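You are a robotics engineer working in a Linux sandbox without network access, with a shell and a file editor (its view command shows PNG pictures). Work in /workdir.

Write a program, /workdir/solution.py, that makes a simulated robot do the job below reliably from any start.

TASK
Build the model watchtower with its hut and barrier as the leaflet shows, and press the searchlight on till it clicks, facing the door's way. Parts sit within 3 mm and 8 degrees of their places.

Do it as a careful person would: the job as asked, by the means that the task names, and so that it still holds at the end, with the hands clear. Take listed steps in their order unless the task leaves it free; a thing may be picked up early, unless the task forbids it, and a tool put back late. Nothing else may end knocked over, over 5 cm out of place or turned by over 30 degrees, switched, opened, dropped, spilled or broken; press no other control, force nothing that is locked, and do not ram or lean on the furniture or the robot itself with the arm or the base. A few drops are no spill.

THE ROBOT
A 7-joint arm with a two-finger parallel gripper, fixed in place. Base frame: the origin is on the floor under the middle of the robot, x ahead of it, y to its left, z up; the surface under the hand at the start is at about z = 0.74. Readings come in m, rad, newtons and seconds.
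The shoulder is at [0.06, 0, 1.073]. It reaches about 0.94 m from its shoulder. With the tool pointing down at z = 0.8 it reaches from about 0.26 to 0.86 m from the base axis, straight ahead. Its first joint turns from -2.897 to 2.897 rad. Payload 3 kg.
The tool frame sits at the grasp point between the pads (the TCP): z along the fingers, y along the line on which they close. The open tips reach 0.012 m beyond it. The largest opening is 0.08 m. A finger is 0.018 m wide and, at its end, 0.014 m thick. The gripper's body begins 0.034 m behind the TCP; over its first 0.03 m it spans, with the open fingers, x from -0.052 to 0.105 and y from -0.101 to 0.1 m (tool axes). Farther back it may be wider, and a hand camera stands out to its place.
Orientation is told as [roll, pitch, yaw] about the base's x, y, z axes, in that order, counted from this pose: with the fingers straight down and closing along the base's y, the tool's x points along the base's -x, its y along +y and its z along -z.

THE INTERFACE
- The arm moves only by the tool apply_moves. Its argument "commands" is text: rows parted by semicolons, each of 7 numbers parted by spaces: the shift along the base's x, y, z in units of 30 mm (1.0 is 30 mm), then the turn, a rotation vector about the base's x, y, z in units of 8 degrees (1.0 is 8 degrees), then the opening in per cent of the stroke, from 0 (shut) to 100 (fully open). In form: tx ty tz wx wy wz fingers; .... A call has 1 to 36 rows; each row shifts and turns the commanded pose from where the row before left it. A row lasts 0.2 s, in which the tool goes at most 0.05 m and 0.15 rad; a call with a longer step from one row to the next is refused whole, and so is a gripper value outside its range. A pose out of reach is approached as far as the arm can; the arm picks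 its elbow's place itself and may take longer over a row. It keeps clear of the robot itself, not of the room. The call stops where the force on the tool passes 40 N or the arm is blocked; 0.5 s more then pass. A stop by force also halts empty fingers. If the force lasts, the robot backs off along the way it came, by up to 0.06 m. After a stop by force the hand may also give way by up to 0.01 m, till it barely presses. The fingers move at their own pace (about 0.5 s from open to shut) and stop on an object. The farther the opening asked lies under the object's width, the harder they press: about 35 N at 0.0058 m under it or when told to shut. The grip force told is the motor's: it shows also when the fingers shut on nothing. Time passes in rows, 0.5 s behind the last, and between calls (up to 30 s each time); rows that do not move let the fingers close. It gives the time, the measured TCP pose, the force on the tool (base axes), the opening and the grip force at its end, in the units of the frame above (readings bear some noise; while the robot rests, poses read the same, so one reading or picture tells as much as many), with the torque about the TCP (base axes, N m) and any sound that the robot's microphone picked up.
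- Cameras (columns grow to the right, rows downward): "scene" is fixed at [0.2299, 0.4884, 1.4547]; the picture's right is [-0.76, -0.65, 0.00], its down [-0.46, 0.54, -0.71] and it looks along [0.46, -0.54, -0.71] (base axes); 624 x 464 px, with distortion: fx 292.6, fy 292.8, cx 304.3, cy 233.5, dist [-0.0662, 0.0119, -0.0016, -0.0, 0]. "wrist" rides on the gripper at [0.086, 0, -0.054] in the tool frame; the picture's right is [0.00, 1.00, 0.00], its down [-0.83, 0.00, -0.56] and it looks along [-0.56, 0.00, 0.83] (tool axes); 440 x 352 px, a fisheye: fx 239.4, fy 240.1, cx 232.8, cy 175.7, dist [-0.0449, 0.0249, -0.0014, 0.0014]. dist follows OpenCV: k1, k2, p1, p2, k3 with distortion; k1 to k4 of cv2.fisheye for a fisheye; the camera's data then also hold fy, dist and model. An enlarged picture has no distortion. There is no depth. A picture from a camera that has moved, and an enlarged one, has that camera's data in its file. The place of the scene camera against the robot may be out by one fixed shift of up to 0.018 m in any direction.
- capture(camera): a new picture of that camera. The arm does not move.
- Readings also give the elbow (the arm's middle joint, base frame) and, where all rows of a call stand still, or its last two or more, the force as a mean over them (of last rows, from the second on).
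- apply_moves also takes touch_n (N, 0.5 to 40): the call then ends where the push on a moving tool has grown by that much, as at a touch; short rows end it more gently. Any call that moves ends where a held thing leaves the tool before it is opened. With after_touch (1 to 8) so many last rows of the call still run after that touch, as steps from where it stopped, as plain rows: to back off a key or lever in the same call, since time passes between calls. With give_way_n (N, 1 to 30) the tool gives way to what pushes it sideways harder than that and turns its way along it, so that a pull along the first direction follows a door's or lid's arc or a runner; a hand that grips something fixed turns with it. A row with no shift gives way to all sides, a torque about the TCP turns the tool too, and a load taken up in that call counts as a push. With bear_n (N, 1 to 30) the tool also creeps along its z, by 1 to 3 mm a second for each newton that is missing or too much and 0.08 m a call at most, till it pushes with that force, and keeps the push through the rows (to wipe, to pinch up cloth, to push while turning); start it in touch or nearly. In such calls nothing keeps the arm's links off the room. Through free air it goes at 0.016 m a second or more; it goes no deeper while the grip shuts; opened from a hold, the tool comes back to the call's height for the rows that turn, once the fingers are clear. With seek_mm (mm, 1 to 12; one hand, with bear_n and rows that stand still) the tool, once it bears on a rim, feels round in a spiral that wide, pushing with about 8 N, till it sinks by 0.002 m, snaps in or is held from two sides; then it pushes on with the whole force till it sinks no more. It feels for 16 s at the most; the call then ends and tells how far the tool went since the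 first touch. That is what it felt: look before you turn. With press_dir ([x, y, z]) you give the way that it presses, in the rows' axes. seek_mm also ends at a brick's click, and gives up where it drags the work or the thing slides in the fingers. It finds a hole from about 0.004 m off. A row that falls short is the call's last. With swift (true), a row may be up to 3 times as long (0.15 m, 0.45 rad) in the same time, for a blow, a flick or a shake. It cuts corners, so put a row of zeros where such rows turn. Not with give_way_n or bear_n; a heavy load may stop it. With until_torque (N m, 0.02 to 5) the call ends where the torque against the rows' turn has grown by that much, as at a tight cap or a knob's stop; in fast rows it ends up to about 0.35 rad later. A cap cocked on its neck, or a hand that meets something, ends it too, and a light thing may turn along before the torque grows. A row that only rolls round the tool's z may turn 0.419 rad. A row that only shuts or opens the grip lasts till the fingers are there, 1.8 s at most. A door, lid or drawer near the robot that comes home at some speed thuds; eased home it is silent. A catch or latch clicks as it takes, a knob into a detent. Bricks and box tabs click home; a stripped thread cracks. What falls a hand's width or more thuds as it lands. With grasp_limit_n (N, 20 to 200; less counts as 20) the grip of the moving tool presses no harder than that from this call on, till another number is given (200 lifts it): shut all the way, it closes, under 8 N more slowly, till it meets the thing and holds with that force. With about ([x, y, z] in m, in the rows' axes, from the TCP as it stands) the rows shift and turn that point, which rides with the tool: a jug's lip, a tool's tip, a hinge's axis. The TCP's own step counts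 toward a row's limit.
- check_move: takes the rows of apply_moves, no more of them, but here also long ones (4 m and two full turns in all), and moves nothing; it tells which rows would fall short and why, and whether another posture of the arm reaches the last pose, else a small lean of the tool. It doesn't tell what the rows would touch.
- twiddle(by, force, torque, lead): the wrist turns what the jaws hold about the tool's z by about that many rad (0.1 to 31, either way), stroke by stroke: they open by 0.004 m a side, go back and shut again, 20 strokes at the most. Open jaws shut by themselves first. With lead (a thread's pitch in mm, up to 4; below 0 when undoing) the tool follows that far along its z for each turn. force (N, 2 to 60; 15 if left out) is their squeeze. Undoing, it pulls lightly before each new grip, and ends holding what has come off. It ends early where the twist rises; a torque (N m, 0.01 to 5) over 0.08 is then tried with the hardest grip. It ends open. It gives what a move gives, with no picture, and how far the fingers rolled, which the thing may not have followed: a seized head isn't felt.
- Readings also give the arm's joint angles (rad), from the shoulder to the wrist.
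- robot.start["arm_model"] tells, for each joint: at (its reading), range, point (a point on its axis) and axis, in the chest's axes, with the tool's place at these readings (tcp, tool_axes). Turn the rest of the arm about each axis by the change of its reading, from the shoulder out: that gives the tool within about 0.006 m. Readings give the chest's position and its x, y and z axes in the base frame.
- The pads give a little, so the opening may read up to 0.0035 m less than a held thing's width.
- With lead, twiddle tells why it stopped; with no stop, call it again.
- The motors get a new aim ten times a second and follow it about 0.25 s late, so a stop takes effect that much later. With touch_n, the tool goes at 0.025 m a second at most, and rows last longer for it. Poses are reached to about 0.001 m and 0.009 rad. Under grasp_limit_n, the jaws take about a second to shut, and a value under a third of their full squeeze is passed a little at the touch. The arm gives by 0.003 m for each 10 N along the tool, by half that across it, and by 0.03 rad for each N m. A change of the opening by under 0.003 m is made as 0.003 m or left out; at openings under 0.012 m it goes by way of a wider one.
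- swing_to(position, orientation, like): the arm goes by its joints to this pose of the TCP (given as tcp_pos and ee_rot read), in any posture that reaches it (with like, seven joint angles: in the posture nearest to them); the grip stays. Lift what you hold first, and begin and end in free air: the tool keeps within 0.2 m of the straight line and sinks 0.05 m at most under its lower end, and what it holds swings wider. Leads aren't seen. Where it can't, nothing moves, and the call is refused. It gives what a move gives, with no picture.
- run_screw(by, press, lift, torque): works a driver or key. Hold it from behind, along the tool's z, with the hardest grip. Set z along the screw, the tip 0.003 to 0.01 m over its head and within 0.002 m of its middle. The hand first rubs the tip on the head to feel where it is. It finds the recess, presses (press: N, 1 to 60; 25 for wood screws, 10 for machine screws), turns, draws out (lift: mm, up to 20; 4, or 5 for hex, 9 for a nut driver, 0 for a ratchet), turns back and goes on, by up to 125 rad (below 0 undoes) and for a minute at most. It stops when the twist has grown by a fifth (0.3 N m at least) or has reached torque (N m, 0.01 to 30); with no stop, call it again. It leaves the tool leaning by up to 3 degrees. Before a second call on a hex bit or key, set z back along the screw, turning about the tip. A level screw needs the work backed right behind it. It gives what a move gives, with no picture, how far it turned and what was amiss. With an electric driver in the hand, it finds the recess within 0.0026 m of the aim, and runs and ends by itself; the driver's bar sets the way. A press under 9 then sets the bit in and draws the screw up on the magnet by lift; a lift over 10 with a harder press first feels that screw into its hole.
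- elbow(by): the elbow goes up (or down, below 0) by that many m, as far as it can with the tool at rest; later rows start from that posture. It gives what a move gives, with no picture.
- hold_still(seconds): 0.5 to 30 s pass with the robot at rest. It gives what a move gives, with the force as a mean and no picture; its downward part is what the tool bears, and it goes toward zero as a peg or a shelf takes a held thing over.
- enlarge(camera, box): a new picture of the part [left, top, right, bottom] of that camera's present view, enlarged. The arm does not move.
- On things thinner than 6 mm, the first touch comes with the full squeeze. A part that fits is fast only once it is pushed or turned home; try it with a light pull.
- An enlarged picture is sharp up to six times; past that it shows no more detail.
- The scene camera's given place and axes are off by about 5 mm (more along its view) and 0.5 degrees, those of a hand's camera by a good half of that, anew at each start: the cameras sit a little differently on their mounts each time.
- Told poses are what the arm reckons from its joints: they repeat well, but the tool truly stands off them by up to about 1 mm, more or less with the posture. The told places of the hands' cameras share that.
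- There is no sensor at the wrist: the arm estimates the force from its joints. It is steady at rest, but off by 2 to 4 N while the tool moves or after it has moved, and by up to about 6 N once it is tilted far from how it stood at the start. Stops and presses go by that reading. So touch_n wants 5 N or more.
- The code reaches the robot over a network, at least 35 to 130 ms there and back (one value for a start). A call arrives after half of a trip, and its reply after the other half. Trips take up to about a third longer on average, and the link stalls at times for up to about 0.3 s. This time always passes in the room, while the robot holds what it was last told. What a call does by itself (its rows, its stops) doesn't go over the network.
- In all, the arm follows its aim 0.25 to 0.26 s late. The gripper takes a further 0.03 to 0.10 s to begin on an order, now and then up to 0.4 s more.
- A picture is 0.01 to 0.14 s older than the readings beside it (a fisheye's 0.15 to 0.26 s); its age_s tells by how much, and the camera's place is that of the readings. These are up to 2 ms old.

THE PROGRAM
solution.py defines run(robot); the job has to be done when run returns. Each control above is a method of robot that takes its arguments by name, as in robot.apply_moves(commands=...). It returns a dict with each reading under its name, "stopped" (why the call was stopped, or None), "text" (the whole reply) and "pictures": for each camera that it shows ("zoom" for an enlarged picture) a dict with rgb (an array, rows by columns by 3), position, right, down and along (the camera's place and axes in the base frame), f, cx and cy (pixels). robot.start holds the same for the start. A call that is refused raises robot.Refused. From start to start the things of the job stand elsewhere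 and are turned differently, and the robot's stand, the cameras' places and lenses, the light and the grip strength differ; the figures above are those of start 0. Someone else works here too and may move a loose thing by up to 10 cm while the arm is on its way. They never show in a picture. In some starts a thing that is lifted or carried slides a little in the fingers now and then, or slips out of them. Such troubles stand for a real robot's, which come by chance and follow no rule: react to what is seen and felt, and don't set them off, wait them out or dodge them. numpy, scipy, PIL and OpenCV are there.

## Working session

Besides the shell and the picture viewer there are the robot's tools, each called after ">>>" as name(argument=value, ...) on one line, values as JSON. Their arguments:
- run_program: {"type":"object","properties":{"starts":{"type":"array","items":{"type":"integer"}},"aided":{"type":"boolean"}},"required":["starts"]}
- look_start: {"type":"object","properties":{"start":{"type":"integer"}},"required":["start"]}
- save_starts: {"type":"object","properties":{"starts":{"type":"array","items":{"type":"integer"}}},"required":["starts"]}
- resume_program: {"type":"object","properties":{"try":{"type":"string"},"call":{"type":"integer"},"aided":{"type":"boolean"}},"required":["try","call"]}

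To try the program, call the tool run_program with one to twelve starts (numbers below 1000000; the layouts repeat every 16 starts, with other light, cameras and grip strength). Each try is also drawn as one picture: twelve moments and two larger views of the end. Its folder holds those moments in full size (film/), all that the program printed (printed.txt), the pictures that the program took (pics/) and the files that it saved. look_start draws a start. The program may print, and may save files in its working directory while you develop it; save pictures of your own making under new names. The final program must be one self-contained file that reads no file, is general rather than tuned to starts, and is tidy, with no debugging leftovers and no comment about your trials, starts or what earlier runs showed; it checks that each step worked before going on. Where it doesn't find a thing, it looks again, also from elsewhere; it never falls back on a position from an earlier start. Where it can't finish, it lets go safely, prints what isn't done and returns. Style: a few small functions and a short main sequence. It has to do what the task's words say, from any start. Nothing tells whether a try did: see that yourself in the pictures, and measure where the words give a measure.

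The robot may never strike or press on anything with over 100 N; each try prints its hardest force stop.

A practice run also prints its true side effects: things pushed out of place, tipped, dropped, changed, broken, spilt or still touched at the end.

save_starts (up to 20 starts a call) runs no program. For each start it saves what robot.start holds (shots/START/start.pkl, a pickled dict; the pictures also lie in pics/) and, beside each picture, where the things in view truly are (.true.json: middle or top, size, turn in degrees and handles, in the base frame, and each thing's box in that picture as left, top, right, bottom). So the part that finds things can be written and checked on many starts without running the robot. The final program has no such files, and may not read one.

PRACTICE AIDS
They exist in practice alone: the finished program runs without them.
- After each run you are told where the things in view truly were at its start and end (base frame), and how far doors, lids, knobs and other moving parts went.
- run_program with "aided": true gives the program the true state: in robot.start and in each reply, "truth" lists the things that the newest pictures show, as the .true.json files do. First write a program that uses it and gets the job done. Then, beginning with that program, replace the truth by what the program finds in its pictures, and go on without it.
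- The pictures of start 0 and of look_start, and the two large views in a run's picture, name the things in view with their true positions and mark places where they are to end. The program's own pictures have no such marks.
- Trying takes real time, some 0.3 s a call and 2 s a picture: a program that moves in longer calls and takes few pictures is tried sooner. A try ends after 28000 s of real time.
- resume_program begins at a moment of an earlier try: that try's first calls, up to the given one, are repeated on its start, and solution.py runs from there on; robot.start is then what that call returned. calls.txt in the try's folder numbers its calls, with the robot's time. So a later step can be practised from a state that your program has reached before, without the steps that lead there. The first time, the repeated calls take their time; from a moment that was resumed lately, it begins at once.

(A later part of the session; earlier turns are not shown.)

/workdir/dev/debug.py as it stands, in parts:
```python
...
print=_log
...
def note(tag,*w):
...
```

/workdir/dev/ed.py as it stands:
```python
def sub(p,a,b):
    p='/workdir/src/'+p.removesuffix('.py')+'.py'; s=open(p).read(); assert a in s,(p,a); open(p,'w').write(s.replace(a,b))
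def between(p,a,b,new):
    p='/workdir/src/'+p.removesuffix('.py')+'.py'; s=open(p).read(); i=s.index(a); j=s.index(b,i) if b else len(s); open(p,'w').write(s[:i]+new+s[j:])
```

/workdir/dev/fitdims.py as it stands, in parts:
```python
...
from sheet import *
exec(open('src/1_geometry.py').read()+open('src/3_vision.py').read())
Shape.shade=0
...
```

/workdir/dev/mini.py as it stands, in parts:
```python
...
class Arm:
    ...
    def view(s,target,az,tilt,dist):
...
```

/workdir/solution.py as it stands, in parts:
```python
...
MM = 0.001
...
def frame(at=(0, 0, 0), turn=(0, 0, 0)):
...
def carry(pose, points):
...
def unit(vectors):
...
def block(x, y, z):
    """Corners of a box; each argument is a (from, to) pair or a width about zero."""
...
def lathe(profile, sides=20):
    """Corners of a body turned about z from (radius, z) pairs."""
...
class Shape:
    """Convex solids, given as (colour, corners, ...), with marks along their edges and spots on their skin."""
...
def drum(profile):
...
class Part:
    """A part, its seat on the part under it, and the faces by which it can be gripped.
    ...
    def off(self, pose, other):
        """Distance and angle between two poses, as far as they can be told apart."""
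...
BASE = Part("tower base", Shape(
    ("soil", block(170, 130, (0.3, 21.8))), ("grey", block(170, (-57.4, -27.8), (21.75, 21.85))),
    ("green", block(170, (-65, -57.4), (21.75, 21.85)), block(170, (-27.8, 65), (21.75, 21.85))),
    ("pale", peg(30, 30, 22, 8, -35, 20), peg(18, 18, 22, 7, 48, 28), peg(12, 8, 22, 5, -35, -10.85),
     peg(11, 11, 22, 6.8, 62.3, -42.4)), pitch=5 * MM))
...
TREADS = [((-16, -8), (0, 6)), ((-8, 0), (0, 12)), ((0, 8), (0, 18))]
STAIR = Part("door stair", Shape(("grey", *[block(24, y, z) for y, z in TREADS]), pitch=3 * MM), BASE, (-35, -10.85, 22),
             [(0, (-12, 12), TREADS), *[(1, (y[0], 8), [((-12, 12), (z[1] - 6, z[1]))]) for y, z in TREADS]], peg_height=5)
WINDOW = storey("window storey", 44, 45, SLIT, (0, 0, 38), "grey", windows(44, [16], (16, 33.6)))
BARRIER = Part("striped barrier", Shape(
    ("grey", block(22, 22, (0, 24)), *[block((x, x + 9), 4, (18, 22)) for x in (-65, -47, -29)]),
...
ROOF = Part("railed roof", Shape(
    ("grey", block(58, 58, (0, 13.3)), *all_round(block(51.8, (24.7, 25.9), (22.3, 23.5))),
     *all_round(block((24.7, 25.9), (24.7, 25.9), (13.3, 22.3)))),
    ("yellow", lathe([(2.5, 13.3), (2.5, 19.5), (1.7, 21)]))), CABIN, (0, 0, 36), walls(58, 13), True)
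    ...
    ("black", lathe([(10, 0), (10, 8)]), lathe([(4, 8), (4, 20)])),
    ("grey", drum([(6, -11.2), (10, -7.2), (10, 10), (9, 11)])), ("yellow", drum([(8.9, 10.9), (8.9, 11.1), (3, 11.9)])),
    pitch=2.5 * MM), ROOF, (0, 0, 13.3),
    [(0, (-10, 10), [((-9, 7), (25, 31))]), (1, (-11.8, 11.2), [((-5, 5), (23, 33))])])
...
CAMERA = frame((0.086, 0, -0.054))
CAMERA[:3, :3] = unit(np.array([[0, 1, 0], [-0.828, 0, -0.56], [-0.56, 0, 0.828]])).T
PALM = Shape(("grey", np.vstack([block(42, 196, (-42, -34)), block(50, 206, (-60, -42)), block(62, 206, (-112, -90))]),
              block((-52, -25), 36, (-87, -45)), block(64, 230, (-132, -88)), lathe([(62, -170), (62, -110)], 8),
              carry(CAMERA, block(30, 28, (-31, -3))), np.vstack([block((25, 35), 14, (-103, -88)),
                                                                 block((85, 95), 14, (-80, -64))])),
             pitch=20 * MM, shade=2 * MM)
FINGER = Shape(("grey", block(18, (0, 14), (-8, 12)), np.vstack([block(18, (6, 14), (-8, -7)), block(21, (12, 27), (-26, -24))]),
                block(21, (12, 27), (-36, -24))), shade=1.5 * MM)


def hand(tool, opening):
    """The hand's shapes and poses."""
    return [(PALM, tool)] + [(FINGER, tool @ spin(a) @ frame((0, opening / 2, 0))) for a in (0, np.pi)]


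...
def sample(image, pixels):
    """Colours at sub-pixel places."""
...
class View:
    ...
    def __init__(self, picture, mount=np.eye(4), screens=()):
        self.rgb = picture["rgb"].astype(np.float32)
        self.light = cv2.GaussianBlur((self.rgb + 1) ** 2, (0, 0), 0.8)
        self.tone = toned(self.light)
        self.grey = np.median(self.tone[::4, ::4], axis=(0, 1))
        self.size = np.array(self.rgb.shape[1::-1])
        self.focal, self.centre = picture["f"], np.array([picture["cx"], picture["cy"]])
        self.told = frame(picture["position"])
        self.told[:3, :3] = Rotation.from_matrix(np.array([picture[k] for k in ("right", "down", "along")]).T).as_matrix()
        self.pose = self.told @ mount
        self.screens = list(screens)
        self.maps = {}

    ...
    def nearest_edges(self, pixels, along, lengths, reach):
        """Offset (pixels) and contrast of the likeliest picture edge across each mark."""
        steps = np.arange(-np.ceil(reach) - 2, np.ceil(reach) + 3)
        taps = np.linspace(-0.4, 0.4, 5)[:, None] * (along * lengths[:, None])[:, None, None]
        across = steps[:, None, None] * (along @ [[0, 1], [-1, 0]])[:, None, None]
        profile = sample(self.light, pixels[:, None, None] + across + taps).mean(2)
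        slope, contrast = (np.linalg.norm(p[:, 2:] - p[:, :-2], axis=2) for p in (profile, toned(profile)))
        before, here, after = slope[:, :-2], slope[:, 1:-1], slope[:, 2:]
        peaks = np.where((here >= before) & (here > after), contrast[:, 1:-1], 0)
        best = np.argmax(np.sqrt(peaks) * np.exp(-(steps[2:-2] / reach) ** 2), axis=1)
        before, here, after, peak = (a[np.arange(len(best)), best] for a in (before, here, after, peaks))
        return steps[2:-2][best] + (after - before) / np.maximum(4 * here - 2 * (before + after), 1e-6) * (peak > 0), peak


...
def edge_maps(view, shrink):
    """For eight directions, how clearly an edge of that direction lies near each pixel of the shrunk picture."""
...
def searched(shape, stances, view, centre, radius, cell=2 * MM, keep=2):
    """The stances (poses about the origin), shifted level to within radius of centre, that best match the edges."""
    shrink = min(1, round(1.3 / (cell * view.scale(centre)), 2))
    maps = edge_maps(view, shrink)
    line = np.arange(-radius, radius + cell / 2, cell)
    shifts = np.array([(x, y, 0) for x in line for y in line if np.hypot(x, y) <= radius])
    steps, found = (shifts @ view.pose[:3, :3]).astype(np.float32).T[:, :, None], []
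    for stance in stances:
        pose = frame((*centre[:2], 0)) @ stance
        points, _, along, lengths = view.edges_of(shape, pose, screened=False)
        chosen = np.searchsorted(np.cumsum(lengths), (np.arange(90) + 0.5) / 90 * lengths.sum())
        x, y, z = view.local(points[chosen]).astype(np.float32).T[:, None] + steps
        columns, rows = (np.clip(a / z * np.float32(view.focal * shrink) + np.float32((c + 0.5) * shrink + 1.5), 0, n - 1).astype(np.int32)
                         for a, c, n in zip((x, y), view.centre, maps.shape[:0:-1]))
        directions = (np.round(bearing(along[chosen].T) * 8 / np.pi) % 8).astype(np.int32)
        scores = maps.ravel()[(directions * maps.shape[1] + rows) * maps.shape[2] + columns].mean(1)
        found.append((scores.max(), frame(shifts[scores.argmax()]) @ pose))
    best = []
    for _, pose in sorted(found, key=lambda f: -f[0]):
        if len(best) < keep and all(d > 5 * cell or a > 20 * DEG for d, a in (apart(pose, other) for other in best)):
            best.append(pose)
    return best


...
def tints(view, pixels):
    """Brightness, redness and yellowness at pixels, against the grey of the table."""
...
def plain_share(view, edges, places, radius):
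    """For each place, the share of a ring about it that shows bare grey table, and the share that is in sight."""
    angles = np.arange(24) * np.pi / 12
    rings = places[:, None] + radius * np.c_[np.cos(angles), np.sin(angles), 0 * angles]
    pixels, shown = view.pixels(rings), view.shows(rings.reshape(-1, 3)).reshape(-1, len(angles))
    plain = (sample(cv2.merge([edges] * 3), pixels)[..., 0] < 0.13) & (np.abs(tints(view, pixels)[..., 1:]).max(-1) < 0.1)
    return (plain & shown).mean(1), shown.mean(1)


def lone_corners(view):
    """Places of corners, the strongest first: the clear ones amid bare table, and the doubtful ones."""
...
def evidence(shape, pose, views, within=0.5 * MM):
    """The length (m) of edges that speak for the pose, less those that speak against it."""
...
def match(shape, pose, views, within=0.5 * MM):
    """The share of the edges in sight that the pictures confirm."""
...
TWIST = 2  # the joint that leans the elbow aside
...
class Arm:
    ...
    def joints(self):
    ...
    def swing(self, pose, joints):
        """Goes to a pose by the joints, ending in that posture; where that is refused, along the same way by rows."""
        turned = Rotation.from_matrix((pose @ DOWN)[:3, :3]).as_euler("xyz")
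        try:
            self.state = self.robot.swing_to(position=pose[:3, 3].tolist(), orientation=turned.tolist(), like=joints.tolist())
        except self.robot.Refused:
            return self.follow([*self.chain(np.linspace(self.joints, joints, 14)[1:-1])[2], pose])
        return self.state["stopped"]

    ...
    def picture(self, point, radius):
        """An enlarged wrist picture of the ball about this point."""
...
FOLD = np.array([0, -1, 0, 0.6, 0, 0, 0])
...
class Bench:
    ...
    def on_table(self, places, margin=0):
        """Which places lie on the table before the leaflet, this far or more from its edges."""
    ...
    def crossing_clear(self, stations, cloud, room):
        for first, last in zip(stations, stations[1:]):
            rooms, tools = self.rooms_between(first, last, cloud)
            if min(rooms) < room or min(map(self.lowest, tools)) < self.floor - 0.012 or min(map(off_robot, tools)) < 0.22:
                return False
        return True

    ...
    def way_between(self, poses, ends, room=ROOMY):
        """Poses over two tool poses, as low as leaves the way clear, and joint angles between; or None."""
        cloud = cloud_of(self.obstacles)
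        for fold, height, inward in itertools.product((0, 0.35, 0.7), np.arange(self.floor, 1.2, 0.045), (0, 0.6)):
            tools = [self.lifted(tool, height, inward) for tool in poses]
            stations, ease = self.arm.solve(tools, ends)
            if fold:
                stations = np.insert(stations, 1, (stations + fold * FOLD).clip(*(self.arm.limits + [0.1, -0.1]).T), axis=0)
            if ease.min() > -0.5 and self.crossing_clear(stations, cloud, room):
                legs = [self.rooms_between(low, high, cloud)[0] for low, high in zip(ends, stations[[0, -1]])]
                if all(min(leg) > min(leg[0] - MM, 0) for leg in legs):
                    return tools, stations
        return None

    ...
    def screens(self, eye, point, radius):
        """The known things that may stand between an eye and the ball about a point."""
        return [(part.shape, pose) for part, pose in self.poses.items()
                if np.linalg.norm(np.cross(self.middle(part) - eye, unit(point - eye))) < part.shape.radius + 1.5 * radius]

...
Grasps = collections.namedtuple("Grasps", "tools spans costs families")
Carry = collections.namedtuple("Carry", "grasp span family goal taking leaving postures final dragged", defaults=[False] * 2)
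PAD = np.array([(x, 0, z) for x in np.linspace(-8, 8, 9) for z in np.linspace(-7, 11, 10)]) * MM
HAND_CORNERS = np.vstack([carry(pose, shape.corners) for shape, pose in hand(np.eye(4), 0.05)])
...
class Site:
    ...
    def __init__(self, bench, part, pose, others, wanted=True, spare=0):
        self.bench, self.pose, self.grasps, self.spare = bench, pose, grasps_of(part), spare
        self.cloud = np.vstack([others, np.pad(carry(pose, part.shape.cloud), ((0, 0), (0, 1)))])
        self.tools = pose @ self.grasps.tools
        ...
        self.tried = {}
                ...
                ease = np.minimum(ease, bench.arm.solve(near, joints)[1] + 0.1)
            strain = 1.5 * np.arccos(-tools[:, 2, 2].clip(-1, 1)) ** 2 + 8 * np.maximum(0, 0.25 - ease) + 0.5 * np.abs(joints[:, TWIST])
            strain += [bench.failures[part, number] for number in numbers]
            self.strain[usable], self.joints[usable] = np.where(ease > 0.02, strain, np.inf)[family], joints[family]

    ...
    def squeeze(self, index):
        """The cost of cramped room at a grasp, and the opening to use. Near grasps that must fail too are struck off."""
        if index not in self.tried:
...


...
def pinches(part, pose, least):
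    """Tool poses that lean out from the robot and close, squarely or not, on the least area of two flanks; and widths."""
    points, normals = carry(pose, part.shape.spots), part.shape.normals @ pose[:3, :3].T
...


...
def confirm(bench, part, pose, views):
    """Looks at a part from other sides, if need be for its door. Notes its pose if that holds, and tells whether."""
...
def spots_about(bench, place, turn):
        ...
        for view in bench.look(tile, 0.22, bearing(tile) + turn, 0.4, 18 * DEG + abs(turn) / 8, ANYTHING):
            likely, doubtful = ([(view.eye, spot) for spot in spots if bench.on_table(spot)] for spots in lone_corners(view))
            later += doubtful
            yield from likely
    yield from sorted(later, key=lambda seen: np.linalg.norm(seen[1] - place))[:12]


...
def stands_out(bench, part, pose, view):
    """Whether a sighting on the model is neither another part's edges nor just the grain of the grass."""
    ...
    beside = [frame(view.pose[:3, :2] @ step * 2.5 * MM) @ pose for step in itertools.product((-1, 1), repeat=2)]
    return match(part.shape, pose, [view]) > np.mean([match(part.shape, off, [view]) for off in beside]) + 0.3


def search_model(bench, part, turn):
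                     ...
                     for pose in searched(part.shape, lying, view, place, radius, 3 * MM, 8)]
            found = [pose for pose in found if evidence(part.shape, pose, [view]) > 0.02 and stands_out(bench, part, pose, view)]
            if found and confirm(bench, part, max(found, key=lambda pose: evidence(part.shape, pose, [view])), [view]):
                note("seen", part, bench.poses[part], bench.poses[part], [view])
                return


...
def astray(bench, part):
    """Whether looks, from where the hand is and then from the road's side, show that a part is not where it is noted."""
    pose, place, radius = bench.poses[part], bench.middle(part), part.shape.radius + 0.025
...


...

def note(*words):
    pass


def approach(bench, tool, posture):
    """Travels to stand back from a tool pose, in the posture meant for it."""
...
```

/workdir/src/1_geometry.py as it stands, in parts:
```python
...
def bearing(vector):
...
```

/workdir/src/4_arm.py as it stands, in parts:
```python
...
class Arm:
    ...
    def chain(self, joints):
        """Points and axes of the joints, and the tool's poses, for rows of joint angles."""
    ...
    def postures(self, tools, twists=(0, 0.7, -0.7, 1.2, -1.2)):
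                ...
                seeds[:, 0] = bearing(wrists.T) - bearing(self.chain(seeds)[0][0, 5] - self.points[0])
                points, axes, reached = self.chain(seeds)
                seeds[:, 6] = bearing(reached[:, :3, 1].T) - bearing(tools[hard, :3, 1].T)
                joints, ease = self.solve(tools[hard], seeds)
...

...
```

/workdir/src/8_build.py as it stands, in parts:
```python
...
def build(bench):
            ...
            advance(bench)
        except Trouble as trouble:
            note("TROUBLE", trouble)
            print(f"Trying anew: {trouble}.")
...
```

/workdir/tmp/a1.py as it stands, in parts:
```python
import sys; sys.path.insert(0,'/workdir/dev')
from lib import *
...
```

```bash
cd /workdir; cat > tmp/e.py <<'E'
import sys; sys.path.insert(0,'/workdir/dev')
from ed import *
between('2_kit','STAIR = Part(','WINDOW = ','''STAIR = Part("door stair", Shape(("grey", *[block(24, y, z) for y, z in TREADS]), pitch=3 * MM), BASE,
             (-35, -10.85, 22), peg_height=5,
             grips=[(0, (-12, 12), TREADS), *[(1, (y[0], 8), [((-12, 12), (z[1] - 6, z[1]))]) for y, z in TREADS]])
''')
sub('2_kit','''(9, 11)])), ("yellow", drum([(8.9, 10.9), (8.9, 11.1), (3, 11.9)])),
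    pitch=2.5 * MM), ROOF''','''(9, 11)])),
    ("yellow", drum([(8.9, 10.9), (8.9, 11.1), (3, 11.9)])), pitch=2.5 * MM), ROOF''')
between('2_kit','PALM = ','def hand','''PALM = Shape(("grey", np.vstack([block(42, 196, (-42, -34)), block(50, 206, (-60, -42)), block(62, 206, (-112, -90))]),
              block((-52, -25), 36, (-87, -45)), block(64, 230, (-132, -88)), lathe([(62, -170), (62, -110)], 8),
              np.vstack([block((25, 35), 14, (-103, -88)), block((85, 95), 14, (-80, -64))]),
              carry(CAMERA, block(30, 28, (-31, -3)))), pitch=20 * MM, shade=2 * MM)
FINGER = Shape(("grey", block(18, (0, 14), (-8, 12)), block(21, (12, 27), (-36, -24)),
                np.vstack([block(18, (6, 14), (-8, -7)), block(21, (12, 27), (-26, -24))])), shade=1.5 * MM)


''')
sub('3_vision','''        self.told = frame(picture["position"])
        self.told[:3, :3] = Rotation.from_matrix(np.array([picture[k] for k in ("right", "down", "along")]).T).as_matrix()
''','''        axes = np.array([picture[axis] for axis in ("right", "down", "along")]).T
        self.told = frame(picture["position"], Rotation.from_matrix(axes).as_rotvec())
''')
sub('3_vision','''        return steps[2:-2][best] + (after - before) / np.maximum(4 * here - 2 * (before + after), 1e-6) * (peak > 0), peak
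''','''        fraction = (after - before) / np.maximum(4 * here - 2 * (before + after), 1e-6)
        return steps[2:-2][best] + fraction * (peak > 0), peak
''')
between('3_vision','        columns, rows = (np.clip(a / z','        directions = ','''        columns, rows = ((a / z * focal + middle).clip(0, count - 1).astype(np.int32)
                         for a, middle, count in zip((x, y), middles, maps.shape[:0:-1]))
''')
sub('3_vision','''    maps = edge_maps(view, shrink)
''','''    maps = edge_maps(view, shrink)
    focal, middles = np.float32(view.focal * shrink), ((view.centre + 0.5) * shrink + 1.5).astype(np.float32)
''')
sub('3_vision','''    plain = (sample(cv2.merge([edges] * 3), pixels)[..., 0] < 0.13) & (np.abs(tints(view, pixels)[..., 1:]).max(-1) < 0.1)
    return (plain & shown).mean(1), shown.mean(1)''','''    smooth = sample(cv2.merge([edges] * 3), pixels)[..., 0] < 0.13
    grey = np.abs(tints(view, pixels)[..., 1:]).max(-1) < 0.1
    return (smooth & grey & shown).mean(1), shown.mean(1)''')
sub('4_arm','''self.robot.swing_to(position=pose[:3, 3].tolist(), orientation=turned.tolist(), like=joints.tolist())''',
'''self.robot.swing_to(position=pose[:3, 3].tolist(), orientation=turned.tolist(),
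                                             like=joints.tolist())''')
sub('5_bench','''            if min(rooms) < room or min(map(self.lowest, tools)) < self.floor - 0.012 or min(map(off_robot, tools)) < 0.22:
''','''            low = min(map(self.lowest, tools)) < self.floor - 0.012
            if low or min(rooms) < room or min(map(off_robot, tools)) < 0.22:
''')
sub('5_bench','''                stations = np.insert(stations, 1, (stations + fold * FOLD).clip(*(self.arm.limits + [0.1, -0.1]).T), axis=0)
''','''                folded = (stations + fold * FOLD).clip(*(self.arm.limits + [0.1, -0.1]).T)
                stations = np.insert(stations, 1, folded, axis=0)
''')
sub('5_bench','''        return [(part.shape, pose) for part, pose in self.poses.items()
                if np.linalg.norm(np.cross(self.middle(part) - eye, unit(point - eye))) < part.shape.radius + 1.5 * radius]''',
'''        ray = unit(point - eye)
        return [(part.shape, pose) for part, pose in self.poses.items()
                if np.linalg.norm(np.cross(self.middle(part) - eye, ray)) < part.shape.radius + 1.5 * radius]''')
sub('6_plan','''postures final dragged", defaults=[False] * 2)''','''postures final dragged",
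                               defaults=[False, False])''')
sub('6_plan','''            strain = 1.5 * np.arccos(-tools[:, 2, 2].clip(-1, 1)) ** 2 + 8 * np.maximum(0, 0.25 - ease) + 0.5 * np.abs(joints[:, TWIST])
''','''            tilts = np.arccos(-tools[:, 2, 2].clip(-1, 1))
            strain = 1.5 * tilts ** 2 + 8 * np.maximum(0, 0.25 - ease) + 0.5 * np.abs(joints[:, TWIST])
''')
sub('6_plan','The cost of cramped room at a grasp, and the opening to use. Near grasps that must fail too are struck off.','The cost of cramped room at a grasp, and the opening to use. Strikes off near grasps that must fail too.')
sub('6_plan','Tool poses that lean out from the robot and close, squarely or not, on the least area of two flanks; and widths.','Outward-leaning tool poses, with widths, that close squarely or not on at least this area of two flanks.')
sub('7_find','''            likely, doubtful = ([(view.eye, spot) for spot in spots if bench.on_table(spot)] for spots in lone_corners(view))
''','''            likely, doubtful = ([(view.eye, spot) for spot in spots if bench.on_table(spot)]
                                for spots in lone_corners(view))
''')
sub('7_find','''            found = [pose for pose in found if evidence(part.shape, pose, [view]) > 0.02 and stands_out(bench, part, pose, view)]
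            if found and confirm(bench, part, max(found, key=lambda pose: evidence(part.shape, pose, [view])), [view]):
''','''            found = [pose for pose in found if stands_out(bench, part, pose, view)]
            if found and confirm(bench, part, max(found, key=lambda pose: evidence(part.shape, pose, [view])), [view]):
''')
sub('7_find','''    return match(part.shape, pose, [view]) > np.mean([match(part.shape, off, [view]) for off in beside]) + 0.3
''','''    grain = np.mean([match(part.shape, shifted, [view]) for shifted in beside])
    return evidence(part.shape, pose, [view]) > 0.02 and match(part.shape, pose, [view]) > grain + 0.3
''')
sub('7_find','''Whether looks, from where the hand is and then from the road's side, show that a part is not where it is noted.''','''Whether looks, from where the hand is and then from the road's side, show a part not to be where it is noted.''')
E
python tmp/e.py; awk 'length>120{print FILENAME":"FNR": "$0}' src/*.py
cat > dev/mk.sh <<'E'
#!/bin/bash
cd /workdir
if [ "$1" = final ]; then
  cat src/*.py | python -c "
import sys,re
s=sys.stdin.read().replace('def note(*words):\n    pass\n\n\n','')
print(re.sub(r'(?m)^ *note\(.*\n','',s),end='')" > solution.py
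else cat src/*.py dev/debug.py > solution.py; fi
python -c "import ast;ast.parse(open('solution.py').read())"
E
dev/mk.sh final; grep -n "note(" solution.py; wc -l solution.py; cat > dev/unused.py <<'E'
import ast,re,collections
s=open('/workdir/solution.py').read(); t=ast.parse(s)
words=collections.Counter(re.findall(r'\w+',s))
print('once:',[w for w in {n.name for n in ast.walk(t) if isinstance(n,(ast.FunctionDef,ast.ClassDef))}|{n.id for n in ast.walk(t) if isinstance(n,ast.Name) and isinstance(n.ctx,ast.Store)} if words[w]==1])
for f in ast.walk(t):
    if isinstance(f,ast.FunctionDef):
        st={n.id for n in ast.walk(f) if isinstance(n,ast.Name) and isinstance(n.ctx,ast.Store)}|{a.arg for a in f.args.args}
        ld={n.id for n in ast.walk(f) if isinstance(n,ast.Name) and isinstance(n.ctx,ast.Load)}
        if st-ld-{'_','self'}: print(f.name,st-ld-{'_','self'})
E
python dev/unused.py
```

```text
1738 solution.py
once: ['run']
postures {'points', 'axes'}
```

```bash
cd /workdir; cat > tmp/e.py <<'E'
import sys; sys.path.insert(0,'/workdir/dev')
from ed import *
sub('4_arm','''                points, axes, reached = self.chain(seeds)
                seeds[:, 6] = bearing(reached[:, :3, 1].T) - bearing(tools[hard, :3, 1].T)''','''                seeds[:, 6] = bearing(self.chain(seeds)[2][:, :3, 1].T) - bearing(tools[hard, :3, 1].T)''')
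sub('8_build','''        except Trouble as trouble:
            note("TROUBLE"''','''        except (Trouble, bench.arm.robot.Refused) as trouble:
            note("TROUBLE"''')
sub('8_build','''    except Trouble as trouble:
        print(f"Giving up''','''    except (Trouble, robot.Refused) as trouble:
        print(f"Giving up''')
E
python tmp/e.py; rm -rf runs/019* runs/020*; dev/mk.sh
```

```text
(no output)
```

>>> run_program(starts=[128,130,131,133,134,136,137,138,140,141], aided=true)

```text
start 128: the program ran to its end; ended at 675 s after 409 calls; force stops 0; side effects: none; picture: runs/028_start128/film.png
truly, at the start (base frame, m): tower base middle [0.659, 0.323, 0.755], turned -87.0 degrees; door storey middle [0.787, 0.382, 0.77], turned 105.0 degrees; slit storey middle [0.783, 0.498, 0.763], turned -30.0 degrees; window storey middle [0.592, 0.113, 0.766], turned -86.0 degrees; tower ledge middle [0.501, 0.142, 0.751], turned -23.0 degrees; lookout cabin middle [0.699, 0.48, 0.762], turned 34.0 degrees; railed roof middle [0.76, 0.163, 0.752], turned -86.0 degrees; door stair middle [0.583, 0.47, 0.749], turned 14.0 degrees; sentry hut middle [0.519, 0.354, 0.764], turned 60.0 degrees; pointed roof middle [0.769, 0.272, 0.751], turned 83.0 degrees; striped barrier middle [0.65, 0.12, 0.752], turned -86.0 degrees; searchlight middle [0.422, 0.04, 0.75], turned -114.0 degrees
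truly, at the end (base frame, m): tower base middle [0.66, 0.324, 0.755], turned -87.0 degrees; door storey middle [0.679, 0.36, 0.792], turned -87.0 degrees; slit storey middle [0.678, 0.36, 0.837], turned 3.0 degrees; window storey middle [0.678, 0.361, 0.878], turned -87.0 degrees; tower ledge middle [0.678, 0.361, 0.908], turned 3.0 degrees; lookout cabin middle [0.678, 0.361, 0.933], turned -87.0 degrees; railed roof middle [0.678, 0.361, 0.959], turned -87.0 degrees; door stair middle [0.643, 0.358, 0.771], turned -86.0 degrees; sentry hut middle [0.69, 0.277, 0.786], turned -87.0 degrees; pointed roof middle [0.69, 0.278, 0.815], turned 94.0 degrees; striped barrier middle [0.62, 0.286, 0.774], turned -87.0 degrees; searchlight middle [0.678, 0.361, 0.979], turned -88.0 degrees
cpu 105 built 11 ['stop:cabin', '#104 the lookout cabin is not where it was', 'stop:stair', 'stop:searchlight']

start 130: the program ran to its end; ended at 958 s after 579 calls; force stops 0; side effects: none; picture: runs/028_start130/film.png
truly, at the start (base frame, m): tower base middle [0.476, 0.517, 0.755], turned -50.0 degrees; door storey middle [0.824, 0.329, 0.77], turned -14.0 degrees; slit storey middle [0.305, 0.764, 0.763], turned 115.0 degrees; window storey middle [0.432, 0.366, 0.766], turned -159.0 degrees; tower ledge middle [0.34, 0.381, 0.751], turned 47.0 degrees; lookout cabin middle [0.242, 0.538, 0.762], turned 165.0 degrees; railed roof middle [0.524, 0.646, 0.752], turned 138.0 degrees; door stair middle [0.329, 0.51, 0.749], turned -121.0 degrees; sentry hut middle [0.386, 0.717, 0.764], turned 96.0 degrees; pointed roof middle [0.616, 0.382, 0.751], turned 111.0 degrees; striped barrier middle [0.592, 0.22, 0.752], turned 164.0 degrees; searchlight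 middle [0.79, 0.464, 0.75], turned 51.0 degrees
truly, at the end (base frame, m): tower base middle [0.476, 0.516, 0.755], turned -50.0 degrees; door storey middle [0.469, 0.556, 0.792], turned -50.0 degrees; slit storey middle [0.469, 0.557, 0.837], turned 130.0 degrees; window storey middle [0.469, 0.556, 0.878], turned -141.0 degrees; tower ledge middle [0.469, 0.556, 0.908], turned 39.0 degrees; lookout cabin middle [0.469, 0.557, 0.933], turned 129.0 degrees; railed roof middle [0.469, 0.557, 0.959], turned 129.0 degrees; door stair middle [0.442, 0.534, 0.771], turned -51.0 degrees; sentry hut middle [0.528, 0.498, 0.786], turned -50.0 degrees; pointed roof middle [0.528, 0.498, 0.815], turned 130.0 degrees; striped barrier middle [0.466, 0.462, 0.774], turned -50.0 degrees; searchlight middle [0.469, 0.556, 0.979], turned -51.0 degrees
cpu 176 built 11 ['stop:roof', '#125 the fingers did not close on the railed roof', 'stop:roof', '#145 the fingers did not close on the railed roof', 'stop:roof', 'drag:searchlight', 'drag:searchlight', 'drag:searchlight', 'drag:searchlight', 'stop:stair', 'stop:searchlight', 'stop:searchlight']

start 131: the program ran to its end; ended at 680 s after 400 calls; force stops 0; side effects: none; picture: runs/028_start131/film.png
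truly, at the start (base frame, m): tower base middle [0.652, 0.12, 0.755], turned -92.0 degrees; door storey middle [0.727, -0.03, 0.77], turned -70.0 degrees; slit storey middle [0.645, 0.487, 0.763], turned -103.0 degrees; window storey middle [0.777, 0.083, 0.766], turned 44.0 degrees; tower ledge middle [0.613, 0.269, 0.751], turned -36.0 degrees; lookout cabin middle [0.484, 0.136, 0.762], turned -71.0 degrees; railed roof middle [0.613, -0.032, 0.752], turned -26.0 degrees; door stair middle [0.798, 0.192, 0.749], turned 71.0 degrees; sentry hut middle [0.779, 0.283, 0.764], turned -66.0 degrees; pointed roof middle [0.755, -0.134, 0.751], turned -11.0 degrees; striped barrier middle [0.552, -0.186, 0.752], turned 26.0 degrees; searchlight middle [0.573, -0.109, 0.75], turned 45.0 degrees
truly, at the end (base frame, m): tower base middle [0.653, 0.12, 0.755], turned -92.0 degrees; door storey middle [0.674, 0.154, 0.792], turned -92.0 degrees; slit storey middle [0.674, 0.154, 0.837], turned -92.0 degrees; window storey middle [0.674, 0.154, 0.878], turned 88.0 degrees; tower ledge middle [0.674, 0.154, 0.908], turned -92.0 degrees; lookout cabin middle [0.674, 0.153, 0.933], turned -92.0 degrees; railed roof middle [0.674, 0.153, 0.959], turned -2.0 degrees; door stair middle [0.639, 0.155, 0.771], turned -92.0 degrees; sentry hut middle [0.679, 0.071, 0.786], turned -92.0 degrees; pointed roof middle [0.679, 0.071, 0.815], turned -2.0 degrees; striped barrier middle [0.609, 0.086, 0.774], turned -92.0 degrees; searchlight middle [0.674, 0.153, 0.979], turned -93.0 degrees
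cpu 105 built 11 ['stop:stair', 'stop:searchlight']

start 133: the program ran to its end; ended at 616 s after 383 calls; force stops 0; side effects: none; picture: runs/028_start133/film.png
truly, at the start (base frame, m): tower base middle [0.598, 0.182, 0.755], turned -24.0 degrees; door storey middle [0.661, -0.003, 0.77], turned 12.0 degrees; slit storey middle [0.423, 0.261, 0.763], turned -128.0 degrees; window storey middle [0.618, -0.113, 0.766], turned -104.0 degrees; tower ledge middle [0.598, 0.387, 0.751], turned -57.0 degrees; lookout cabin middle [0.563, 0.498, 0.762], turned 91.0 degrees; railed roof middle [0.524, -0.099, 0.752], turned 80.0 degrees; door stair middle [0.572, 0.313, 0.749], turned -117.0 degrees; sentry hut middle [0.801, 0.426, 0.764], turned 103.0 degrees; pointed roof middle [0.57, -0.013, 0.751], turned 52.0 degrees; striped barrier middle [0.759, 0.137, 0.752], turned -96.0 degrees; searchlight middle [0.665, 0.06, 0.75], turned -74.0 degrees
truly, at the end (base frame, m): tower base middle [0.598, 0.182, 0.755], turned -24.0 degrees; door storey middle [0.574, 0.215, 0.792], turned -24.0 degrees; slit storey middle [0.574, 0.215, 0.837], turned -114.0 degrees; window storey middle [0.575, 0.215, 0.878], turned -114.0 degrees; tower ledge middle [0.574, 0.215, 0.908], turned -114.0 degrees; lookout cabin middle [0.574, 0.215, 0.933], turned 66.0 degrees; railed roof middle [0.574, 0.215, 0.959], turned 156.0 degrees; door stair middle [0.56, 0.183, 0.771], turned -24.0 degrees; sentry hut middle [0.653, 0.189, 0.786], turned -24.0 degrees; pointed roof middle [0.653, 0.189, 0.815], turned 66.0 degrees; striped barrier middle [0.614, 0.13, 0.774], turned -24.0 degrees; searchlight middle [0.574, 0.215, 0.979], turned -24.0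 degrees
cpu 96 built 11 ['stop:searchlight']

start 134: the program ran to its end; ended at 881 s after 569 calls; force stops 0; side effects: none; picture: runs/028_start134/film.png
truly, at the start (base frame, m): tower base middle [0.532, 0.447, 0.755], turned 105.0 degrees; door storey middle [0.65, 0.035, 0.77], turned 173.0 degrees; slit storey middle [0.676, 0.47, 0.763], turned 56.0 degrees; window storey middle [0.659, -0.054, 0.766], turned 13.0 degrees; tower ledge middle [0.74, 0.281, 0.751], turned -62.0 degrees; lookout cabin middle [0.648, 0.635, 0.762], turned 143.0 degrees; railed roof middle [0.788, 0.055, 0.752], turned 137.0 degrees; door stair middle [0.723, 0.569, 0.749], turned -100.0 degrees; sentry hut middle [0.523, 0.591, 0.764], turned 82.0 degrees; pointed roof middle [0.709, 0.372, 0.751], turned -121.0 degrees; striped barrier middle [0.62, 0.268, 0.752], turned 146.0 degrees; searchlight middle [0.458, 0.191, 0.75], turned 177.0 degrees
truly, at the end (base frame, m): tower base middle [0.531, 0.447, 0.755], turned 105.0 degrees; door storey middle [0.52, 0.408, 0.792], turned 105.0 degrees; slit storey middle [0.521, 0.409, 0.837], turned 105.0 degrees; window storey middle [0.521, 0.409, 0.878], turned 105.0 degrees; tower ledge middle [0.521, 0.409, 0.908], turned -75.0 degrees; lookout cabin middle [0.521, 0.409, 0.933], turned 105.0 degrees; railed roof middle [0.521, 0.409, 0.959], turned -165.0 degrees; door stair middle [0.554, 0.417, 0.771], turned 104.0 degrees; sentry hut middle [0.492, 0.486, 0.786], turned 105.0 degrees; pointed roof middle [0.492, 0.486, 0.815], turned -75.0 degrees; striped barrier middle [0.563, 0.491, 0.774], turned 105.0 degrees; searchlight middle [0.522, 0.409, 0.979], turned 105.0 degrees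; leaflet middle [0.929, 0.35, 0.873], turned -90.0 degrees
cpu 137 built 11 ['stop:cabin', 'drag:stair', 'drag:stair', 'drag:stair', 'stop:stair', 'stop:searchlight']

start 136: the program ran to its end; ended at 813 s after 476 calls; force stops 0; side effects: none; picture: runs/028_start136/film.png
truly, at the start (base frame, m): tower base middle [0.624, 0.146, 0.755], turned -4.0 degrees; door storey middle [0.388, -0.013, 0.77], turned -176.0 degrees; slit storey middle [0.564, 0.476, 0.763], turned -6.0 degrees; window storey middle [0.71, 0.004, 0.766], turned 119.0 degrees; tower ledge middle [0.529, 0.327, 0.751], turned 59.0 degrees; lookout cabin middle [0.727, 0.281, 0.762], turned -3.0 degrees; railed roof middle [0.768, 0.188, 0.752], turned -12.0 degrees; door stair middle [0.785, 0.452, 0.749], turned 96.0 degrees; sentry hut middle [0.636, 0.33, 0.764], turned 42.0 degrees; pointed roof middle [0.766, -0.108, 0.751], turned 88.0 degrees; striped barrier middle [0.507, -0.07, 0.752], turned -70.0 degrees; searchlight middle [0.584, -0.001, 0.75], turned -129.0 degrees
truly, at the end (base frame, m): tower base middle [0.624, 0.146, 0.755], turned -4.0 degrees; door storey middle [0.591, 0.169, 0.792], turned -4.0 degrees; slit storey middle [0.428, 0.112, 0.762], turned -105.0 degrees; window storey middle [0.635, 0.132, 0.793], turned -128.0 degrees; tower ledge middle [0.531, 0.329, 0.751], turned 59.0 degrees; lookout cabin middle [0.727, 0.281, 0.762], turned -3.0 degrees; railed roof middle [0.435, 0.381, 0.752], turned -49.0 degrees; door stair middle [0.588, 0.134, 0.771], turned -4.0 degrees; pointed roof middle [0.675, 0.171, 0.815], turned 86.0 degrees; striped barrier middle [0.656, 0.1, 0.774], turned -1.0 degrees; searchlight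 middle [0.584, -0.001, 0.75], turned -129.0 degrees; leaflet middle [0.924, 0.167, 0.873], turned -92.0 degrees
cpu 126 built 7 ['stop:roof', '#115 the railed roof left the fingers', 'stop:roof', 'stop:stair', '#341 the window storey is not where it was', '#367 the window storey is not where it was', '#393 the window storey is not where it was', '#421 the window storey is not where it was', '#450 the window storey is not where it was', '#476 the window storey is not where it was', 'EXC SystemError: dev limit']

start 137: the program ran to its end; ended at 814 s after 457 calls; force stops 0; side effects: none; picture: runs/028_start137/film.png
truly, at the start (base frame, m): tower base middle [0.495, 0.209, 0.755], turned -165.0 degrees; door storey middle [0.418, -0.017, 0.77], turned -19.0 degrees; slit storey middle [0.639, 0.188, 0.763], turned 102.0 degrees; window storey middle [0.739, 0.131, 0.766], turned -78.0 degrees; tower ledge middle [0.732, 0.228, 0.751], turned -88.0 degrees; lookout cabin middle [0.563, 0.424, 0.762], turned 27.0 degrees; railed roof middle [0.658, 0.072, 0.752], turned 180.0 degrees; door stair middle [0.743, 0.542, 0.749], turned -175.0 degrees; sentry hut middle [0.673, 0.564, 0.764], turned 41.0 degrees; pointed roof middle [0.779, -0.076, 0.751], turned 52.0 degrees; striped barrier middle [0.572, -0.073, 0.752], turned 9.0 degrees; searchlight middle [0.587, 0.037, 0.75], turned 72.0 degrees
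truly, at the end (base frame, m): tower base middle [0.495, 0.209, 0.755], turned -165.0 degrees; door storey middle [0.534, 0.199, 0.792], turned -164.0 degrees; slit storey middle [0.534, 0.199, 0.837], turned 106.0 degrees; window storey middle [0.534, 0.199, 0.878], turned -74.0 degrees; tower ledge middle [0.534, 0.199, 0.908], turned -74.0 degrees; lookout cabin middle [0.535, 0.199, 0.933], turned 16.0 degrees; railed roof middle [0.535, 0.198, 0.959], turned -164.0 degrees; door stair middle [0.525, 0.232, 0.771], turned -164.0 degrees; sentry hut middle [0.457, 0.169, 0.786], turned -165.0 degrees; pointed roof middle [0.457, 0.169, 0.815], turned 16.0 degrees; striped barrier middle [0.45, 0.24, 0.774], turned -164.0 degrees; searchlight middle [0.534, 0.199, 0.979], turned -164.0 degrees
cpu 148 built 11 ['drag:stair', 'stop:stair', 'stop:searchlight', 'stop:searchlight']

start 138: the program ran to its end; ended at 752 s after 428 calls; force stops 0; side effects: none; picture: runs/028_start138/film.png
truly, at the start (base frame, m): tower base middle [0.594, 0.236, 0.755], turned -1.0 degrees; door storey middle [0.751, 0.059, 0.77], turned 43.0 degrees; slit storey middle [0.532, 0.418, 0.763], turned -10.0 degrees; window storey middle [0.651, 0.117, 0.766], turned -11.0 degrees; tower ledge middle [0.721, 0.441, 0.751], turned -94.0 degrees; lookout cabin middle [0.756, 0.353, 0.762], turned 80.0 degrees; railed roof middle [0.492, -0.088, 0.752], turned 145.0 degrees; door stair middle [0.504, 0.355, 0.749], turned -41.0 degrees; sentry hut middle [0.635, 0.553, 0.764], turned 173.0 degrees; pointed roof middle [0.885, -0.031, 0.751], turned -167.0 degrees; striped barrier middle [0.595, -0.044, 0.752], turned 175.0 degrees; searchlight middle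 [0.685, -0.082, 0.75], turned 69.0 degrees
truly, at the end (base frame, m): tower base middle [0.593, 0.236, 0.755], turned -1.0 degrees; door storey middle [0.559, 0.257, 0.792], turned -1.0 degrees; slit storey middle [0.558, 0.257, 0.837], turned -1.0 degrees; window storey middle [0.558, 0.257, 0.878], turned -1.0 degrees; tower ledge middle [0.558, 0.257, 0.908], turned -92.0 degrees; lookout cabin middle [0.558, 0.258, 0.933], turned 88.0 degrees; railed roof middle [0.558, 0.258, 0.959], turned 178.0 degrees; door stair middle [0.558, 0.223, 0.771], turned -1.0 degrees; sentry hut middle [0.642, 0.263, 0.786], turned -2.0 degrees; pointed roof middle [0.641, 0.263, 0.815], turned -92.0 degrees; striped barrier middle [0.627, 0.193, 0.774], turned -1.0 degrees; searchlight middle [0.558, 0.257, 0.979], turned -2.0 degrees
cpu 178 built 11 ['#199 the slit storey left the fingers', 'stop:stair', 'stop:searchlight']

start 140: the program ran to its end; ended at 691 s after 420 calls; force stops 0; side effects: none; picture: runs/028_start140/film.png
truly, at the start (base frame, m): tower base middle [0.522, 0.255, 0.755], turned -64.0 degrees; door storey middle [0.418, -0.065, 0.77], turned -52.0 degrees; slit storey middle [0.708, 0.475, 0.763], turned -140.0 degrees; window storey middle [0.761, 0.014, 0.766], turned -140.0 degrees; tower ledge middle [0.506, 0.437, 0.751], turned -59.0 degrees; lookout cabin middle [0.685, 0.287, 0.762], turned -79.0 degrees; railed roof middle [0.661, -0.191, 0.752], turned 33.0 degrees; door stair middle [0.653, 0.146, 0.749], turned -41.0 degrees; sentry hut middle [0.754, 0.294, 0.764], turned 167.0 degrees; pointed roof middle [0.568, 0.1, 0.751], turned -71.0 degrees; striped barrier middle [0.819, -0.169, 0.752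], turned -88.0 degrees; searchlight middle [0.528, -0.087, 0.75], turned 20.0 degrees
truly, at the end (base frame, m): tower base middle [0.522, 0.255, 0.755], turned -64.0 degrees; door storey middle [0.524, 0.295, 0.792], turned -64.0 degrees; slit storey middle [0.524, 0.296, 0.837], turned -64.0 degrees; window storey middle [0.524, 0.296, 0.878], turned -65.0 degrees; tower ledge middle [0.524, 0.296, 0.908], turned -65.0 degrees; lookout cabin middle [0.524, 0.296, 0.933], turned -65.0 degrees; railed roof middle [0.524, 0.296, 0.959], turned 115.0 degrees; door stair middle [0.493, 0.281, 0.771], turned -64.0 degrees; sentry hut middle [0.568, 0.224, 0.786], turned -64.0 degrees; pointed roof middle [0.567, 0.224, 0.815], turned -64.0 degrees; striped barrier middle [0.499, 0.205, 0.774], turned -64.0 degrees; searchlight middle [0.524, 0.296, 0.979], turned -66.0 degrees
cpu 115 built 11 ['stop:stair', '#274 the striped barrier is not where it was', 'stop:searchlight']

start 141: the program ran to its end; ended at 672 s after 409 calls; force stops 0; side effects: none; picture: runs/028_start141/film.png
truly, at the start (base frame, m): tower base middle [0.397, 0.583, 0.755], turned -50.0 degrees; door storey middle [0.305, 0.722, 0.77], turned -27.0 degrees; slit storey middle [0.22, 0.569, 0.763], turned 84.0 degrees; window storey middle [0.541, 0.41, 0.766], turned -42.0 degrees; tower ledge middle [0.551, 0.533, 0.751], turned 58.0 degrees; lookout cabin middle [0.224, 0.796, 0.762], turned 124.0 degrees; railed roof middle [0.428, 0.74, 0.752], turned -108.0 degrees; door stair middle [0.16, 0.653, 0.749], turned -82.0 degrees; sentry hut middle [0.375, 0.432, 0.764], turned -78.0 degrees; pointed roof middle [0.482, 0.675, 0.751], turned 13.0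 degrees; striped barrier middle [0.344, 0.345, 0.752], turned 158.0 degrees; searchlight middle [0.588, 0.467, 0.75], turned -175.0 degrees
truly, at the end (base frame, m): tower base middle [0.397, 0.583, 0.755], turned -50.0 degrees; door storey middle [0.39, 0.623, 0.792], turned -50.0 degrees; slit storey middle [0.39, 0.624, 0.837], turned 40.0 degrees; window storey middle [0.39, 0.624, 0.878], turned -50.0 degrees; tower ledge middle [0.39, 0.624, 0.908], turned 39.0 degrees; lookout cabin middle [0.39, 0.624, 0.933], turned 129.0 degrees; railed roof middle [0.39, 0.624, 0.959], turned -141.0 degrees; door stair middle [0.364, 0.601, 0.771], turned -50.0 degrees; sentry hut middle [0.45, 0.564, 0.786], turned -51.0 degrees; pointed roof middle [0.45, 0.564, 0.815], turned 39.0 degrees; striped barrier middle [0.388, 0.529, 0.774], turned -50.0 degrees; searchlight middle [0.389, 0.624, 0.979], turned -50.0 degrees
cpu 94 built 11 ['stop:roof', '#135 the sentry hut is not where it was', 'stop:searchlight']
```

```bash
cd /workdir && ls runs && ls runs/028_start136 && wc -l runs/028_start136/log.txt src/* && cat runs/028_start136/printed.txt | cut -c1-250 | tail -40
```

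```text
021_start101
021_start103
021_start106
021_start97
021_start98
021_start99
024_start107
024_start108
024_start109
024_start110
024_start111
024_start122
027_start113
027_start116
027_start119
027_start123
027_start126
027_start127
028_start128
028_start130
028_start131
028_start133
028_start134
028_start136
028_start137
028_start138
028_start140
028_start141
calls.txt
film
film.png
ims.pkl
log.txt
pics
printed.txt
solution.py
states.pkl
   193 runs/028_start136/log.txt
   186 src/1_geometry.py
   122 src/2_kit.py
   279 src/3_vision.py
   138 src/4_arm.py
   213 src/5_bench.py
   244 src/6_plan.py
   234 src/7_find.py
   338 src/8_build.py
  1947 total
cpu 126 built 7 ['stop:roof', '#115 the railed roof left the fingers', 'stop:roof', 'stop:stair', '#341 the window storey is not where it was', '#367 the window storey is not where it was', '#393 the window storey is not where it was', '#421 the wind
```

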